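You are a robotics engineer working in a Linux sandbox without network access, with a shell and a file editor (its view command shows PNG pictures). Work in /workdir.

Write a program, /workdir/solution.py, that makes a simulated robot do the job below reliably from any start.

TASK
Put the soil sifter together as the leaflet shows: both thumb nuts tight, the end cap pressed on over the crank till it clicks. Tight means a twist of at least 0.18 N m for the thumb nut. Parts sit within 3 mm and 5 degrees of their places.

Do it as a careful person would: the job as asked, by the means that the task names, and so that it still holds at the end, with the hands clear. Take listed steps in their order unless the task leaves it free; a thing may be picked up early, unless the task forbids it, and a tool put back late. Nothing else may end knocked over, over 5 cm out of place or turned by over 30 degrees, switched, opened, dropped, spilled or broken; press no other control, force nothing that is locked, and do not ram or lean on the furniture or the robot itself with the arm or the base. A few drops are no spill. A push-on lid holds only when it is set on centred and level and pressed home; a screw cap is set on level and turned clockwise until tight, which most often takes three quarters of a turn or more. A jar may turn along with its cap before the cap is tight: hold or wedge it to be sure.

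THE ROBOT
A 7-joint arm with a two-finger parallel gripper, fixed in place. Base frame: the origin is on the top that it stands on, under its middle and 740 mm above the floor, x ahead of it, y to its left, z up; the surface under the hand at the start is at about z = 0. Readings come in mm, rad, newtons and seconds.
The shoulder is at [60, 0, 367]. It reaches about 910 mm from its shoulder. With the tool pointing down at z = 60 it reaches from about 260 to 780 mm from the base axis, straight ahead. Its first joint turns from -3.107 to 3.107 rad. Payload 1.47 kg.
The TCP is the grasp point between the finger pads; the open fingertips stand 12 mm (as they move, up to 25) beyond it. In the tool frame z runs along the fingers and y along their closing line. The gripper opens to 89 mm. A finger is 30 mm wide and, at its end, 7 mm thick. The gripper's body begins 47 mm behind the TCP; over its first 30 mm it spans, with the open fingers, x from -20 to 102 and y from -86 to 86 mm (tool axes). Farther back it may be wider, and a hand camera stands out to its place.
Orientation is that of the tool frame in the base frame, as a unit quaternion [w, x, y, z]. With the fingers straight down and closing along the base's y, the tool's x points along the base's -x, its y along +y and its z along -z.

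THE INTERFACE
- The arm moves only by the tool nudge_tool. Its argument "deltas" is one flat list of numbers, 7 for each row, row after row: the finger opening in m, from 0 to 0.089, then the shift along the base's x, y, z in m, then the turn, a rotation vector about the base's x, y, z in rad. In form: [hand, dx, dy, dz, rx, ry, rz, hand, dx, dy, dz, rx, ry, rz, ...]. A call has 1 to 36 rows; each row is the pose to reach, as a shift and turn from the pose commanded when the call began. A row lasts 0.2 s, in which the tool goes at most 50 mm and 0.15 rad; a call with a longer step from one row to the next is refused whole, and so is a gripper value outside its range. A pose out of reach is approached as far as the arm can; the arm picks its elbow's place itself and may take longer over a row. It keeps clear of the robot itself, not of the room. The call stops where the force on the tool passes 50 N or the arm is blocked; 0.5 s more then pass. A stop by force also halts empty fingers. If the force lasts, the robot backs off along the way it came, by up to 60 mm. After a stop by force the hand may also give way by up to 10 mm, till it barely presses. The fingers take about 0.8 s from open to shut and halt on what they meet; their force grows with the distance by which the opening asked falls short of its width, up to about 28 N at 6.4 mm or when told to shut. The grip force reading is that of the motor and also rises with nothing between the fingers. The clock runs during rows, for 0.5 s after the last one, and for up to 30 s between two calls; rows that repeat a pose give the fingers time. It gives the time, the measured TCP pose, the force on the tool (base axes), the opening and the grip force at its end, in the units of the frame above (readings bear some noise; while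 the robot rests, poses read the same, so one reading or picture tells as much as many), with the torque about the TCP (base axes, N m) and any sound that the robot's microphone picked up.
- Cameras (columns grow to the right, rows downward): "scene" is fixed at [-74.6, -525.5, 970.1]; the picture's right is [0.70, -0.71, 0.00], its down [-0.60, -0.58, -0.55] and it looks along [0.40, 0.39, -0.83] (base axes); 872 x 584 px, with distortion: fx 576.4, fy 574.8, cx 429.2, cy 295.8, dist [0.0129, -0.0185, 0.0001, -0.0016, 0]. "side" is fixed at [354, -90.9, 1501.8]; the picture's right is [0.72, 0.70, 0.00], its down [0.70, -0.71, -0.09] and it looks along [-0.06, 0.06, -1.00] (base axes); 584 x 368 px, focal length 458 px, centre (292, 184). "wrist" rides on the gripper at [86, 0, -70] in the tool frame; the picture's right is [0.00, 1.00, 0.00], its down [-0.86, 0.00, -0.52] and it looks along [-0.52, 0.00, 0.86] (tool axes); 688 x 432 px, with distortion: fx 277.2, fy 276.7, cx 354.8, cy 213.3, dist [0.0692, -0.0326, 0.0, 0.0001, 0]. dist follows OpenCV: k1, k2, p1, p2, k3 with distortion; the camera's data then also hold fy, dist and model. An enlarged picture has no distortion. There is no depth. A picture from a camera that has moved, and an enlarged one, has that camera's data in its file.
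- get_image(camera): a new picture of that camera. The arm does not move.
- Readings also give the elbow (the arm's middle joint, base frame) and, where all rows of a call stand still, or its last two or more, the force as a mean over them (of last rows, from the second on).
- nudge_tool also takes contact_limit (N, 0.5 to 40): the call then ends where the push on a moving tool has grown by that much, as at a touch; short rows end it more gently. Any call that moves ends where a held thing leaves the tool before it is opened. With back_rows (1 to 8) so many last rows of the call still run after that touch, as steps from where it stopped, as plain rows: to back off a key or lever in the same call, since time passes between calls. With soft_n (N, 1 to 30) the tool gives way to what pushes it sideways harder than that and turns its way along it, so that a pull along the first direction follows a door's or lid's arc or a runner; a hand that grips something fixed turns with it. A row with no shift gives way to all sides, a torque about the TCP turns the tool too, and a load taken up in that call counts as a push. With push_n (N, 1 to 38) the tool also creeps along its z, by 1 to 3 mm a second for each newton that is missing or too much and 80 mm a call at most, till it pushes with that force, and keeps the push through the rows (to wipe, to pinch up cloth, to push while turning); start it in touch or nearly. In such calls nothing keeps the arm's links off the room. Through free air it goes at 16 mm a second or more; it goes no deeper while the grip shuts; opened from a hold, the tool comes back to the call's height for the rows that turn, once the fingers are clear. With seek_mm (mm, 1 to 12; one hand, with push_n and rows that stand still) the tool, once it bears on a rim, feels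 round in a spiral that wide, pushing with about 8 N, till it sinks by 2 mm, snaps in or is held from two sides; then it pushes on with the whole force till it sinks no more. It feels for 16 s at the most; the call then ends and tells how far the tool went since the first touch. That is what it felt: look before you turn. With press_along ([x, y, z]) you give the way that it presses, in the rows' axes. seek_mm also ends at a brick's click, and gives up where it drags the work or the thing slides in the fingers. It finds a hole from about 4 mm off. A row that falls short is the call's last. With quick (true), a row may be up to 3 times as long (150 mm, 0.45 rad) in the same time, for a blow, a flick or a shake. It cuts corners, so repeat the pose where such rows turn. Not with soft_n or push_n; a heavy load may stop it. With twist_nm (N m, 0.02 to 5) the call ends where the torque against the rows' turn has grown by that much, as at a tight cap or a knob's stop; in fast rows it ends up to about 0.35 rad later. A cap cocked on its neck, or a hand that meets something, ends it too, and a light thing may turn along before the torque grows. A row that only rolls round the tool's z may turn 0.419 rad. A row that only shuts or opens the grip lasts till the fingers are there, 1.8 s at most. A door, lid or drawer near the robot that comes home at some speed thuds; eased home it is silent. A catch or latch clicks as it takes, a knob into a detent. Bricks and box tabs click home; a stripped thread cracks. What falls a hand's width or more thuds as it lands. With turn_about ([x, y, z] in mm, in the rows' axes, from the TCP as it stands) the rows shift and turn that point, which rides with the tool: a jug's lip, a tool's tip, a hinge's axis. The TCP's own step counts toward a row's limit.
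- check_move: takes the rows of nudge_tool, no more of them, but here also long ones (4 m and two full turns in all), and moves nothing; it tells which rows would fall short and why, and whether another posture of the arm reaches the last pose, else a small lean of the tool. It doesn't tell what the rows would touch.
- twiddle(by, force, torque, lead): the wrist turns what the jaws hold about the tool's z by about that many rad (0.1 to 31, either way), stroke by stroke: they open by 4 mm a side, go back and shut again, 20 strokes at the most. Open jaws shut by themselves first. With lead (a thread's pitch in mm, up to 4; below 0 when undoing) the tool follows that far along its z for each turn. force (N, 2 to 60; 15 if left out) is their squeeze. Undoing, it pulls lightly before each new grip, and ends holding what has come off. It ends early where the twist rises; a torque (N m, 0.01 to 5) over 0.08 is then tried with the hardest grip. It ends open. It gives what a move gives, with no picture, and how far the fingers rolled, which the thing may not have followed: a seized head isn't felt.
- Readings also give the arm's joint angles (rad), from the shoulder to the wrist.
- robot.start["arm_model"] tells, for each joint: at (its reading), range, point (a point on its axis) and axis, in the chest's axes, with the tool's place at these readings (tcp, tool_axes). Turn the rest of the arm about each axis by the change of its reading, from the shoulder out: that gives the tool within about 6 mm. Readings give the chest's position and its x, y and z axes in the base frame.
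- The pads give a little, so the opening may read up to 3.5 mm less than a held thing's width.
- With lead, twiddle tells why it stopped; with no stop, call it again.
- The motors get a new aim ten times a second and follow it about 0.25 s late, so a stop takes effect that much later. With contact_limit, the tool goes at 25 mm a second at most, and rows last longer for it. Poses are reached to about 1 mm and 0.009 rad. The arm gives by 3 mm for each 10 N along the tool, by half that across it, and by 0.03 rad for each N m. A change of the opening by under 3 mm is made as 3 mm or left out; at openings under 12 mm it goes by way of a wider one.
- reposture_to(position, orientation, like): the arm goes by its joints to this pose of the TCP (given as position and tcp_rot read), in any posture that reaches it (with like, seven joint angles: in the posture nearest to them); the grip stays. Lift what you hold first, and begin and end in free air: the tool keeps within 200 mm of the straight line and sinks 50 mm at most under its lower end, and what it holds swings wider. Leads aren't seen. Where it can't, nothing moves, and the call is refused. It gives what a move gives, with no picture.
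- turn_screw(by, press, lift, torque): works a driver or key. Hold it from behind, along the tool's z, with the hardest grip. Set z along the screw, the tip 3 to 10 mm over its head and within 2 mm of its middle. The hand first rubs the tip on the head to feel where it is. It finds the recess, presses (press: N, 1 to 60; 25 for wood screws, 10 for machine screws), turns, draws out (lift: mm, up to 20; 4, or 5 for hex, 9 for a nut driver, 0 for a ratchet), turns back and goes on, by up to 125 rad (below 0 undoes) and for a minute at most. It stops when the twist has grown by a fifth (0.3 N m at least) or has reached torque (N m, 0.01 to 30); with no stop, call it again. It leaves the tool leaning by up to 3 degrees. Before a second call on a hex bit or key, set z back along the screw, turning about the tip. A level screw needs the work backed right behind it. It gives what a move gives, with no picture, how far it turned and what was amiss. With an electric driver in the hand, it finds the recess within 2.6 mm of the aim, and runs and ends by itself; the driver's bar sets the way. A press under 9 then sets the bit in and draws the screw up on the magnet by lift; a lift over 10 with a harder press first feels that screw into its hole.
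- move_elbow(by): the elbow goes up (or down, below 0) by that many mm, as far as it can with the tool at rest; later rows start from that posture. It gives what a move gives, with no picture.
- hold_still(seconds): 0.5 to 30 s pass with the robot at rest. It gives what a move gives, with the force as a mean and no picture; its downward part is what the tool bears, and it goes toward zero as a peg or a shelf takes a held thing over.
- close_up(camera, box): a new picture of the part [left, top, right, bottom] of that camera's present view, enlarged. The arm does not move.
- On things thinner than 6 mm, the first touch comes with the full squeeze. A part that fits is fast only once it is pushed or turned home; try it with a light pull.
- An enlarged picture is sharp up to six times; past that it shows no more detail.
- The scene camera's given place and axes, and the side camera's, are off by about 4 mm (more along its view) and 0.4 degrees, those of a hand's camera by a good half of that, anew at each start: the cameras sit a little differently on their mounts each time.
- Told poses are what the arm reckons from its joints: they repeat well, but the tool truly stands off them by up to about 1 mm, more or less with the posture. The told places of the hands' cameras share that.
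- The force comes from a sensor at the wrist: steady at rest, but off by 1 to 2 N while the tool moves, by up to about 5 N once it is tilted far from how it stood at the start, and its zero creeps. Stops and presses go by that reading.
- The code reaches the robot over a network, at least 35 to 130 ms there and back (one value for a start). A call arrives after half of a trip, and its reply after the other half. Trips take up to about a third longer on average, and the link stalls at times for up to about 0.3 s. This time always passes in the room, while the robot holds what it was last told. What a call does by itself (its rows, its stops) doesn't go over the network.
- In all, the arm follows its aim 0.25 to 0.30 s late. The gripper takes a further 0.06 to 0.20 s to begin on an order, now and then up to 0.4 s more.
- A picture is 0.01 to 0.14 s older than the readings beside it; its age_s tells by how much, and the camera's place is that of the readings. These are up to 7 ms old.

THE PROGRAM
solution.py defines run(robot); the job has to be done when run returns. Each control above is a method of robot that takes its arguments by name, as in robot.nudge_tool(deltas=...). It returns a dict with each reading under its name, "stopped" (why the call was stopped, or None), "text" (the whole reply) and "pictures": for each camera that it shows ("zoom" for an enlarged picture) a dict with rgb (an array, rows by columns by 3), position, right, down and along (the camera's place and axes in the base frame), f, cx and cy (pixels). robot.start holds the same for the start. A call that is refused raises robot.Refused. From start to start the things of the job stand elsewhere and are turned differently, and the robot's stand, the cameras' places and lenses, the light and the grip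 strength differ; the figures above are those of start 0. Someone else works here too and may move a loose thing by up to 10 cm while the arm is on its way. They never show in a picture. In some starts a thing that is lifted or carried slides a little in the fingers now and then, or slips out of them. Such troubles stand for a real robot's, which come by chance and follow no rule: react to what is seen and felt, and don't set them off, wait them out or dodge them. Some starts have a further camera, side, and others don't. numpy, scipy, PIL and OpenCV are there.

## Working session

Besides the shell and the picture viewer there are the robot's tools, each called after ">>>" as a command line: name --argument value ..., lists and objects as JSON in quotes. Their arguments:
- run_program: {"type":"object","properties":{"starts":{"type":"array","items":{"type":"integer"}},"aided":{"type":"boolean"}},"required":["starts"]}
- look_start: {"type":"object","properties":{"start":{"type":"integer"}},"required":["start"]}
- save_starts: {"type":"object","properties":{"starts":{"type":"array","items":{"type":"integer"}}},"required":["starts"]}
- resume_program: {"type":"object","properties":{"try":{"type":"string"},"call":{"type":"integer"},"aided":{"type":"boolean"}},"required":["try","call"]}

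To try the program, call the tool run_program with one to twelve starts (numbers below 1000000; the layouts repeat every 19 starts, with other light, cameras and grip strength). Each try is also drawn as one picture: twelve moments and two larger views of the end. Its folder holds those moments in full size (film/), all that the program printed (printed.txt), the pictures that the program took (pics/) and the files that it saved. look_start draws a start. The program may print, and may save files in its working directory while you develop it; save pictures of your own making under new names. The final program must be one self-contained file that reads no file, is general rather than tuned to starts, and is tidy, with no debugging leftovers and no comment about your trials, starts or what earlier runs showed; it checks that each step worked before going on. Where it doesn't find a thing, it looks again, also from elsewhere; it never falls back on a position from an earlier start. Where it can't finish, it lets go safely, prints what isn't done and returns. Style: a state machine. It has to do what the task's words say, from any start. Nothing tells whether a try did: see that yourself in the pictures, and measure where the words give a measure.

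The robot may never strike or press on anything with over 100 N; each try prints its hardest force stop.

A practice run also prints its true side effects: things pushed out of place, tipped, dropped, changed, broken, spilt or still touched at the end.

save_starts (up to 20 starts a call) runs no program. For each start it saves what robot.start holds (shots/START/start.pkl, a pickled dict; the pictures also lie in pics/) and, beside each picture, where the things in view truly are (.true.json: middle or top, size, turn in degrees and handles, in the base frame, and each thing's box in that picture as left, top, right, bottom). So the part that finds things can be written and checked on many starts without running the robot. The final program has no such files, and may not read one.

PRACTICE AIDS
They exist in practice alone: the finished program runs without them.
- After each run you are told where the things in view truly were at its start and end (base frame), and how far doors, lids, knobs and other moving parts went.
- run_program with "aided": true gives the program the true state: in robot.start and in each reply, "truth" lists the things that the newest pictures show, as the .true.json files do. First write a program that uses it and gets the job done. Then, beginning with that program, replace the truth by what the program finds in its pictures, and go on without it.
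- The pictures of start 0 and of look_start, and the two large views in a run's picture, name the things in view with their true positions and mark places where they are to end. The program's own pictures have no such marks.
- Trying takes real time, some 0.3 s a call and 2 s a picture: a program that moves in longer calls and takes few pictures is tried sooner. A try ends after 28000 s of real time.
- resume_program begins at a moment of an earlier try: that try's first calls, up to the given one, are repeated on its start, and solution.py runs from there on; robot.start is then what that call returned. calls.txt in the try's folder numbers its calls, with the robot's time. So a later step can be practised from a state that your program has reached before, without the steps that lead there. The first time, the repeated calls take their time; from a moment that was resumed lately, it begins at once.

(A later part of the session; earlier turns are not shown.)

```bash
cd /workdir && ls src dev runs | head -100 && wc -l src/*.py && cat dev/mk.sh
```

```text
dev:
base.py
col1.py
d_arm_old.py
data.py
dims.pkl
dims.py
dims2.pkl
ex1.py
ex2.py
ex3.py
ex4.py
ex5.py
ex6.py
ex7.py
ex8.py
ex9.py
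exhead.py
extail.py
lib.py
mk.sh
mont.py
pic.py
probe_refuse.py
refuse_all.pkl
showlog.py
spy.py
src_021
src_025
stat1.py
t1.py
t10.py
t11.py
t12.py
t12b.py
t13.py
t13b.py
t14.py
t15.py
t16.py
t17.py
t18.py
t19.py
t2.py
t20.py
t21.py
t22.py
t23.py
t24.py
t25.py
t26.py
t27.py
t28.py
t3.py
t4.py
t5.py
t6.py
t7.py
t8.py
t9.py
tr.py

runs:
002_start0
003_start0
004_start7
005_start7
006_start1
006_start12
006_start5
007_start17
008_start17
008_start9
009_start9
010_start9
011_start9
012_start19
012_start22
013_start20
013_start21
013_start22
013_start23
013_start24
013_start25
013_start26
013_start27
013_start28
014_start29
014_start30
014_start31
014_start32
014_start33
014_start34
014_start35
014_start36
014_start37
014_start38
014_start41
014_start46
015_start2
   182 src/a_geom.py
    98 src/b_shape.py
   202 src/c_vision.py
   380 src/d_arm.py
   136 src/e_parts.py
    66 src/f_eye.py
   126 src/g_find.py
   269 src/h_bench.py
   199 src/i_grip.py
   463 src/j_job.py
  2121 total
#!/bin/bash
# mk.sh final | mk.sh dev SKIP_NUTS SIM_CAP REAL_CAP
cd /workdir
if [ "$1" = final ]; then cat src/*.py > solution.py; else (cat src/*.py; echo "SKIP_NUTS, SIM_CAP, REAL_CAP = $2, $3, $4"; cat dev/spy.py) > solution.py; fi
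python -c "exec(open('solution.py').read().replace(\"open('log.txt', 'w')\",\"open('/tmp/log.txt','w')\"))"; wc -l solution.py
```

```bash
cd /workdir && cat src/j_job.py
```

```text
# ---------------------------------------------------------------- the job

PECKS = ((0, 0, 0), (1, 0, 0), (-1, 0, 0), (0, 0, 1), (0, 0, -1), (0, 1, 0), (0, -1, 0), (2, 0, 0), (-2, 0, 0),
         (1, 1, 0), (-1, -1, 0), (1, -1, 0), (-1, 1, 0))
THREAD_PITCH = 1.25
TIGHT = 0.18
MOST_SETBACKS = 9
MOST_PUSHES = 4


class Job:
    """The state machine: each state is a method that does its step, checks it, and gives the next state."""

    def __init__(self, robot):
        self.arm, self.bench = Arm(robot), Bench()
        self.eye = Eye(robot, self.arm)
        self.scout = Scout(self.arm, self.eye, self.bench)
        self.part = self.grasp = self.origin = None
        self.surveys = self.setbacks = self.pushes = 0
        self.stand_known, self.trouble = True, ""

    # ---- helpers

    def planner(self):
        load = None if self.grasp is None else self.grasp.load(self.part.kind)
        return self.bench.planner(round(self.arm.opening), None if load is None else self.part, load)

    def held(self):
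        """The pose of the part in the fingers."""
        return self.arm.tool @ inverse(self.grasp.tool)

    def freely(self, what):
        if self.arm.stopped:
            raise Setback(f"met something while {what}")

    def regard_load(self, margin=10.0, below=0.0):
        """Takes a picture of the held part, and measures in it how the part lies in the fingers."""
        kind = self.part.kind
        view = self.eye.shoot(apply(self.held(), kind.middle) - below * Z, kind.radius + margin)
        tool = view.tool
        expected, hinge = tool @ inverse(self.grasp.tool), tool @ shift(z=fingertip(self.grasp.width) - 8)
        pivot = apply(inverse(expected), hinge[:3, 3])

        def from_guess(place, reaches):
            return fit(kind.shape, place, [view], reaches, (0.5, 1, 1.5, 0.02, 0.05, 0.05), None, 400, pivot, tool[:3, :3])

        def merit(result):
            slid = inverse(hinge) @ result[0] @ inverse(expected) @ hinge
            return result[1] - min(0.2, 0.03 * abs(slid[0, 3]) + 0.006 * abs(slid[2, 3]) + 0.5 * tilt(slid))

        place, score = from_guess(expected, (3, 1.5, 1))
        if score < 0.75 or gap(place, expected)[0] > 1.5:
            slides = [shift(x, 0, z) @ pose(about_y(angle)) for x, z in ((0, 0), (0, 4), (0, 8), (0, -4), (4, 0), (-4, 0)) for angle in (0, 0.17, -0.17)]
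            rough = [from_guess(hinge @ slide @ inverse(hinge) @ expected, (4, 2))[0] for slide in slides]
            rough += [place @ spin(angle) for angle in (-PI / 18, PI / 18) if kind is NUT]
            other = max((from_guess(guess, (2, 1)) for guess in rough), key=merit)
            if merit(other) > merit((place, score)) + 0.02:
                place, score = other
        if score < 0.4:
            raise Setback(f"the {kind.name} is not to be seen in the fingers")
        self.grasp.tool = inverse(place) @ tool
        view.hand += kind.shape.moved(place).bare()
        return view

    def regard_stand(self):
        return self.eye.shoot(apply(self.bench.stand, STAND.middle + 20 * Z), STAND.radius)

    def aim(self, turned, at_mate):
        """The pose at which the held part comes to rest, on the axis of its mate or at its own seat."""
        part = self.part
        place = shift(0, part.bias, part.rest - part.seat[2, 3]) @ part.seat
        if at_mate and part.mate is not None:
            top = apply(part.mate.sits, (0, 0, part.mate.kind.corners[:, 2].max() - 5))
            twist = wrap(heading(part.mate.sits[:3, 0]) - heading(part.mate.seat[:3, 0]), PI) if part.kind is CRANK else 0
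            place = pose(about_z(twist) @ place[:3, :3], (top[0], top[1], part.rest))
        return self.bench.stand @ place @ turned

    def feel_down(self, aim, beyond):
        """Lowers the held part to a pose; where it is caught on a rim, it tries again a little shifted or turned."""
        arm, play = self.arm, self.part.play
        for count, (x, y, twist) in enumerate(PECKS):
            sidestep = play * (x * arm.tool[:3, 0] + y * arm.tool[:3, 1]) * (1, 1, 0)
            depth = self.held()[2, 3] - aim[2, 3]
            goal = shift(*sidestep) @ shift(z=depth) @ aim @ spin(twist * play / self.part.kind.radius) @ self.grasp.tool
            for _ in range(2):
                if gap(goal, arm.tool)[0] > 0.15 or gap(goal, arm.tool)[1] > 0.004:
                    arm.go(goal, pace=3, rest=1)
            arm.nudge((0, 0, -depth - beyond), pace=2.5, contact_limit=3.5)
            if arm.fell_short and self.held()[2, 3] - aim[2, 3] > 2.2:
                break
            if self.held()[2, 3] - aim[2, 3] > 2.2 and count % 4 == 0:
                self.regard_load()
            if self.held()[2, 3] - aim[2, 3] < 2.2:
                return
            arm.nudge((0, 0, 3), pace=3)
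        raise Setback(f"the {self.part.kind.name} does not go in")

    def let_go(self, away):
        self.grasp = None
        self.arm.set_grip(self.arm.opening + LET_GO)
        self.arm.nudge(away * 0.3, pace=6)
        self.arm.nudge(away * 0.7)

    def withdraw(self):
        """Takes the hand out of a tight place, upward or along its fingers. A part that is stuck stays behind."""
        arm = self.arm
        if self.grasp is not None and self.planner().hand_gap(arm.tool) < 25:
            arm.nudge(LIFT * Z, pace=5, contact_limit=9)
            if arm.stopped:
                self.part.somewhere(apply(self.held(), self.part.kind.middle), 15)
                self.grasp = None
        if self.grasp is None:
            if arm.grip == 0:
                arm.set_grip(arm.opening + LET_GO)
            planner = self.planner()

            def room(way):
                return min(planner.hand_gap(shift(*share * way) @ arm.tool) for share in (0.3, 0.6, 1))

            for way in sorted([-BACK * arm.tool[:3, 2], LIFT * Z], key=room, reverse=True):
                if planner.hand_gap(arm.tool) < 25:
                    arm.nudge(way, pace=5, contact_limit=9)

    # ---- states

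    def survey(self):
        self.surveys += 1
        self.arm.set_grip(FULL_OPENING)
        self.scout.survey()
        return self.take_stock

    def take_stock(self):
        """Looks at every part from near, and chooses the side of the stand that the crank's knob is to be on."""
        bench = self.bench
        for part in sorted((part for part in bench.parts if part.near is not None), key=lambda part: -heading(part.near - SHOULDER)):
            self.scout.confirm(part)
        grasp, costs = Grasp(pose(about_z(PI) @ DOWN, (0, 0, 27)), 22, 48, True), []
        for _ in range(2):
            bench.stand = bench.stand @ spin(PI)
            costs.append(Holds(bench, bench.part(CRANK)).seating(grasp)[0])
        if costs[0] < costs[1]:
            bench.stand = bench.stand @ spin(PI)
        return self.choose

    def choose(self):
        if not self.stand_known:
            return self.review
        self.part = next((part for part in self.bench.parts if not part.done), None)
        if self.part is None:
            self.part = self.bench.part(CAP)
            return self.straighten if self.arm.clicked() else self.press
        return self.find if self.part.place is None else self.pick

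    def find(self):
        self.arm.set_grip(FULL_OPENING)
        self.scout.search(self.part)
        return self.pick

    def pick(self):
        arm, part, kind = self.arm, self.part, self.part.kind
        for grasp, slide in Holds(self.bench, part).grasps():
            tool = part.place @ grasp.tool
            arm.set_grip(grasp.opening)
            if arm.travel(self.bench.planner(grasp.opening), tool @ shift(z=-BACK), [tool, shift(z=LIFT) @ tool]):
                break
        else:
            part.somewhere(part.near, 15)
            raise Setback(f"found no way to take the {kind.name}")
        expected, near = part.place, part.near
        part.somewhere(near, 100)
        view = self.eye.shoot(near, kind.radius + 15)
        place, score = fit(kind.shape, expected, [view], (5, 2.5, 1.2), (4, 4, 0.4, 0.01, 0.01, 0.1), self.bench.screens(near, part))
        if score < 0.5:
            raise Setback(f"the {kind.name} is not where it was")
        tool = place @ grasp.tool
        part.failed.append(tool)
        arm.go(tool @ shift(z=8 - BACK))
        arm.go(tool @ shift(z=-6), contact_limit=4)
        self.freely(f"reaching for the {kind.name}")
        arm.go(tool, pace=1.5, contact_limit=3.5)
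        if gap(arm.tool, tool)[0] > 3:
            raise Setback(f"met something beside the {kind.name}")
        arm.set_grip(0)
        if not -4.5 < arm.opening - grasp.width < 2:
            raise Setback(f"the fingers missed the {kind.name}")
        grasp.tool, self.grasp, self.origin = inverse(place) @ arm.tool, grasp, shift(*slide) @ place
        aside = apply(inverse(self.bench.stand), place[:3, 3]) - part.seat[:3, 3]
        if kind is NUT and grasp.direct and norm(aside[:2]) < 5 and abs(aside[2]) < 10:
            return self.tighten
        if slide.any():
            arm.nudge(slide, pace=4, contact_limit=10)
        arm.nudge((0, 0, 30), pace=4, contact_limit=9)
        if arm.stopped:
            self.grasp = None
            raise Setback(f"the {kind.name} is caught on something")
        arm.nudge((0, 0, LIFT - 30), pace=12)
        if arm.opening < grasp.width - 5:
            raise Setback(f"the {kind.name} stayed behind")
        part.failed.pop()
        return self.insert if grasp.direct else self.set_down

    def set_down(self):
        """Puts the held part on a free spot, as nearly upright as the hold allows, or else back where it lay."""
        arm, part = self.arm, self.part
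        self.regard_load()
        places = itertools.islice(Holds(self.bench, part).touchdowns(self.grasp, arm.tool), 5)
        for place in itertools.chain(places, [lambda grasp: self.origin @ grasp.tool]):
            tool = place(self.grasp)
            if arm.travel(self.planner(), shift(z=LIFT) @ tool, [tool, tool @ shift(z=-BACK)]):
                break
        else:
            raise Setback(f"found no place for the {part.kind.name}")
        self.regard_load()
        tool = place(self.grasp)
        arm.go(shift(z=LIFT - 10) @ tool)
        arm.go(shift(z=7) @ tool, contact_limit=5)
        self.freely(f"lowering the {part.kind.name}")
        arm.go(shift(z=-5) @ tool, pace=1.2, contact_limit=3)
        arm.nudge((0, 0, 0.6))
        part.somewhere(apply(self.held(), part.kind.middle), 15)
        self.let_go(-BACK * arm.tool[:3, 2])
        return self.choose

    def insert(self):
        """Carries the part over its seat, aims it by sight and lowers it by touch."""
        arm, bench, scout, part = self.arm, self.bench, self.scout, self.part
        cost, turned = Holds(bench, part).seating(self.grasp)
        if cost == math.inf:
            return self.set_down

        def over(height):
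            return shift(z=height - part.rest) @ self.aim(turned, True) @ self.grasp.tool

        visits = [over(part.rest)] + ([over(part.rest) @ spin(0.9)] if part.kind is NUT else [])
        if not arm.travel(self.planner(), over(part.hover + 35), visits):
            raise Setback(f"found no way to carry the {part.kind.name}")
        hand, wide = self.regard_load().hand, self.regard_stand()
        wide.hand = hand
        self.stand_known = scout.track_stand([wide])
        if not self.stand_known:
            raise Setback("the stand is not where it was")
        if part.mate is not None:
            scout.track_sitting(part.mate, [wide])
        arm.go(over(part.hover), contact_limit=6)
        self.freely(f"lowering the {part.kind.name}")
        close, arm.heard = self.regard_load(45 if part.kind is CAP else 18, 10), ""
        scout.track_stand([wide, close])
        if part.mate is not None:
            scout.track_sitting(part.mate, [close])
        if part.threaded:
            self.feel_down(shift(z=part.threaded - part.rest) @ self.aim(turned, True), 0)
        self.feel_down(self.aim(turned, not part.threaded), 3)
        return self.tighten if part.kind is NUT else self.release

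    def regrip(self, tool, sidestep):
        """Opens the fingers, rolls the hand to the turn and height of a pose, and takes the nut again.

        Gives the force and the twist that are read in between, with no load.
        """
        arm, width = self.arm, NUT.sites[0].width
        arm.set_grip(width + 12)
        arm.go(pose(tool[:3, :3], (*(arm.tool[:2, 3] + sidestep[:2]), tool[2, 3])), whirl=0.4, quick=True)
        zeros = arm.force, arm.torque[2]
        arm.set_grip(0)
        if not -4 < arm.opening - width < 2:
            raise Setback("the nut is not on its stud")
        return zeros

    def final_twist(self, zero):
        """Turns the nut on in small steps; true once the twist is well over what counts as tight."""
        twists = []
        for _ in range(16):
            self.arm.nudge(roll=(0, 0, -0.04 if twists and twists[-1] > 0.1 else -0.07), rest=1)
            twists.append(self.arm.torque[2] - zero)
            if len(twists) > 3 and np.mean(twists[-4:]) > TIGHT + 0.1:
                return True
        return np.mean(twists[-8:]) > TIGHT + 0.03

    def swing_room(self, upright):
        """How far the hand may roll from a pose on the nut, onward and backward."""
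        planner, counts = Planner([TABLE] + self.bench.walls(), NUT.sites[0].width + LET_GO), []
        for sign in (1, -1):
            steps = [upright @ spin(sign * count * PI / 6) for count in range(1, 6 - sum(counts))]
            clear = itertools.takewhile(lambda tool: planner.hand_gap(tool) > 1.5 and planner.reaches(self.arm.q, [tool]), steps)
            counts.append(len(list(clear)))
        return np.array(counts) * PI / 6

    def tighten(self):
        """Screws the nut down stroke by stroke; the hand gives way sideways, so that it does not drag the stand."""
        arm, part, nut = self.arm, self.part, self.held()[:3, 3]
        upright = pose(about_z(heading(arm.tool[:3, 0])) @ DOWN, (*nut[:2], 3.5 + fingertip(self.grasp.width)))
        lead, lowest, self.grasp = THREAD_PITCH / (2 * PI), (self.bench.stand @ part.seat)[2, 3], None
        part.somewhere(nut + NUT.middle, 15)
        ahead, back = self.swing_room(shift(z=nut[2]) @ upright)
        stroke = ahead + back
        if stroke < 1:
            part.failed.append(arm.tool)
            raise Setback("there is no room to turn the nut")
        arm.nudge((0, 0, -0.4), (0, 0, -ahead), turn_about=(nut - arm.tool[:3, 3]).tolist(), twist_nm=0.2)
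        sidestep, finals = nut - arm.tool[:3, 3], 0
        for turned in np.arange(ahead, 9 * 2 * PI, stroke):
            begin = shift(z=max(lowest, nut[2] - lead * turned)) @ upright @ spin(-back)
            zero = self.regrip(begin, sidestep)[0]
            pull = arm.force - zero
            arm.nudge((0, 0, -lead * stroke), (0, 0, -stroke), whirl=0.14, twist_nm=0.2)
            sidestep = np.clip(0.12 * (pull + arm.force - zero), -1.5, 1.5)
            if arm.stopped:
                if self.final_twist(self.regrip(begin, sidestep)[1]):
                    part.sits = part.seat
                    self.let_go(LIFT * Z)
                    return self.check
                sidestep, finals = np.zeros(3), finals + 1
                if finals == 3:
                    break
        raise Setback("the nut does not get tight")

    def release(self):
        part = self.part
        part.sits = inverse(self.bench.stand) @ levelled(self.held())
        part.sits[2, 3] = part.seat[2, 3]
        self.let_go((part.hover + 45 - part.seat[2, 3]) * Z)
        return self.check

    def seated(self, part, views, free):
        if self.scout.track_sitting(part, views, free) < 0.4:
            return False
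        lean = 0.12 if part.kind in (CRANK, CAP) else 0
        return norm(part.sits[:3, 3] - part.seat[:3, 3]) < 3 + lean * (part.seat[2, 3] - BEARING) and tilt(part.sits) < 0.09 + lean

    def check(self):
        """Makes sure that the part sits in its place, if need be from other sides."""
        bench, scout, part = self.bench, self.scout, self.part
        self.arm.set_grip(FULL_OPENING if bench.planner(FULL_OPENING).hand_gap(self.arm.tool) > 10 else self.arm.grip)
        if not scout.track_stand([self.regard_stand()]):
            scout.review_stand()
        middle = apply(bench.stand @ part.seat, part.kind.middle)
        if not self.seated(part, [self.eye.shoot(middle, part.kind.radius + 15)], 0.3):
            if not self.seated(part, scout.look(middle, part.kind.radius + 20, 2, part), 3):
                part.somewhere(middle, 15)
                raise Setback(f"the {part.kind.name} does not sit in its place")
        part.done = True
        return self.choose

    def over_cap(self, sides, opening):
        """Brings the fingertips over the cap, with the tool's x at one of some headings; gives the tool pose that touches its top."""
        arm, top = self.arm, apply(self.bench.stand @ self.part.sits, (0, 0, 16))
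        arm.set_grip(opening)
        for side in sorted(sides, key=lambda side: abs(wrap(side - heading(arm.tool[:3, 0])))):
            tool = pose(about_z(side) @ DOWN, top + fingertip(opening) * Z)
            if arm.travel(self.bench.planner(opening), shift(z=35) @ tool, [shift(z=-12) @ tool]):
                return tool
        raise Setback("found no way to the cap")

    def press(self):
        """Pushes the cap down with the shut fingertips, giving way to the sides, until it clicks."""
        arm = self.arm
        tool = self.over_cap(heading(arm.tool[:3, 0]) + AROUND[::6], 0)
        arm.go(shift(z=4) @ tool, contact_limit=4, rest=2)
        zero, way = arm.force, np.zeros(3)
        while way[2] > -36 and (arm.force - zero)[2] < 45 and not (arm.clicked() or arm.stopped and way.any()):
            step = 0.15 * (arm.force - zero) * (1, 1, 0) - 1.3 * Z
            arm.nudge(step, rest=2)
            way += step
        arm.nudge(-way if not arm.stopped else 8 * Z, pace=4)
        arm.nudge((0, 0, 60))
        if not arm.clicked():
            if self.part.setbacks % 2:
                self.part.somewhere(self.bench.whereabouts(self.part), 15)
            raise Setback("the cap does not click")
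        return self.check

    def drum_shift(self):
        """How far the drum should move for the shaft to stand upright in the middle; None if it does."""
        drum = self.bench.part(DRUM)
        self.scout.track_sitting(drum, [self.regard_stand()])
        low, high = drum.sits[:3, 3] * (1, 1, 0), self.part.sits[:3, 3] * (1, 1, 0)
        lean = min((high[1] - low[1] + 1.2) / 2.2, 2.3 - low[1])
        if lean > 0.85:
            return lean * Y
        return 0.45 * high if norm(high) > 2.3 else -low / 2 if norm(low) > 2.5 else None

    def straighten(self):
        """Where the shaft leans, pushes it upright by the cap; it pivots in the bridge, and shifts the drum in its seat."""
        arm, wanted = self.arm, self.drum_shift()
        if wanted is None or self.pushes == MOST_PUSHES:
            return self.finish
        self.pushes += 1
        way = -self.bench.stand[:3, :3] @ unit(wanted)
        tool = self.over_cap(heading(way) + np.array([PI / 2, -PI / 2]), 34)
        arm.go(shift(z=-10) @ tool, pace=8, contact_limit=4, rest=2)
        self.freely("reaching for the cap")
        zero, begin, slack = arm.force, arm.tool[:3, 3], 0.0
        arm.nudge(5 * way, pace=3)
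        for _ in range(24):
            arm.nudge(0.6 * way, rest=2)
            advance, push = (arm.tool[:3, 3] - begin) @ way, (zero - arm.force) @ way
            slack = advance if push < 1.2 else slack
            if push > 8 or advance - slack - 0.2 * push > 1.3 * norm(wanted):
                break
        arm.nudge(-0.6 * advance * way, pace=2)
        arm.nudge((0, 0, 70))
        return self.check

    def recover(self):
        """Gets the hand free after a setback, and decides how to go on."""
        arm, part = self.arm, self.part
        self.setbacks += 1
        if part is None:
            return self.survey if self.surveys < 3 else self.give_up
        part.setbacks += 1
        if self.grasp is not None and (arm.opening < self.grasp.width - 5 or "left the tool" in arm.stopped):
            part.somewhere(apply(self.held(), part.kind.middle) * (1, 1, 0) + 20 * Z, 100)
            self.grasp = None
        if part.setbacks > MOST_SETBACKS or self.setbacks > 3 * MOST_SETBACKS:
            return self.give_up
        self.withdraw()
        if self.grasp is None:
            self.stand_known &= range_from(arm.tool[:3, 3], self.bench.stand[:3, 3]) > 180
            return self.choose
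        return self.insert if self.stand_known and self.grasp.direct and part.setbacks % 2 else self.set_down

    def review(self):
        """Looks whether the stand is still where it was."""
        self.arm.set_grip(FULL_OPENING)
        self.scout.review_stand()
        self.stand_known = True
        return self.choose

    def give_up(self):
        """Puts down what is held, and takes the hand away."""
        if self.part is not None:
            self.withdraw()
        if self.grasp is not None:
            try:
                self.set_down()
            except Setback:
                if self.grasp is not None:
                    self.arm.nudge((0, 0, -self.arm.tool[2, 3]), contact_limit=4)
                    self.let_go(LIFT * Z)
        return self.report

    def report(self):
        left = [part.kind.name for part in self.bench.parts if not part.done] or ["the last look" if self.arm.clicked() else "the cap's click"]
        print(f"Not done: {', '.join(left)} ({self.trouble}).")
        return None

    def finish(self):
        self.arm.nudge((0, 0, 40))
        print("The sifter is put together: both nuts are tight and the cap has clicked on.")
        return None


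def run(robot):
    job = Job(robot)
    state = job.survey
    while state is not None:
        try:
            state = state()
        except (Setback, robot.Refused, ValueError, IndexError) as setback:
            job.trouble = str(setback)
            state = job.report if state == job.give_up else job.recover
```

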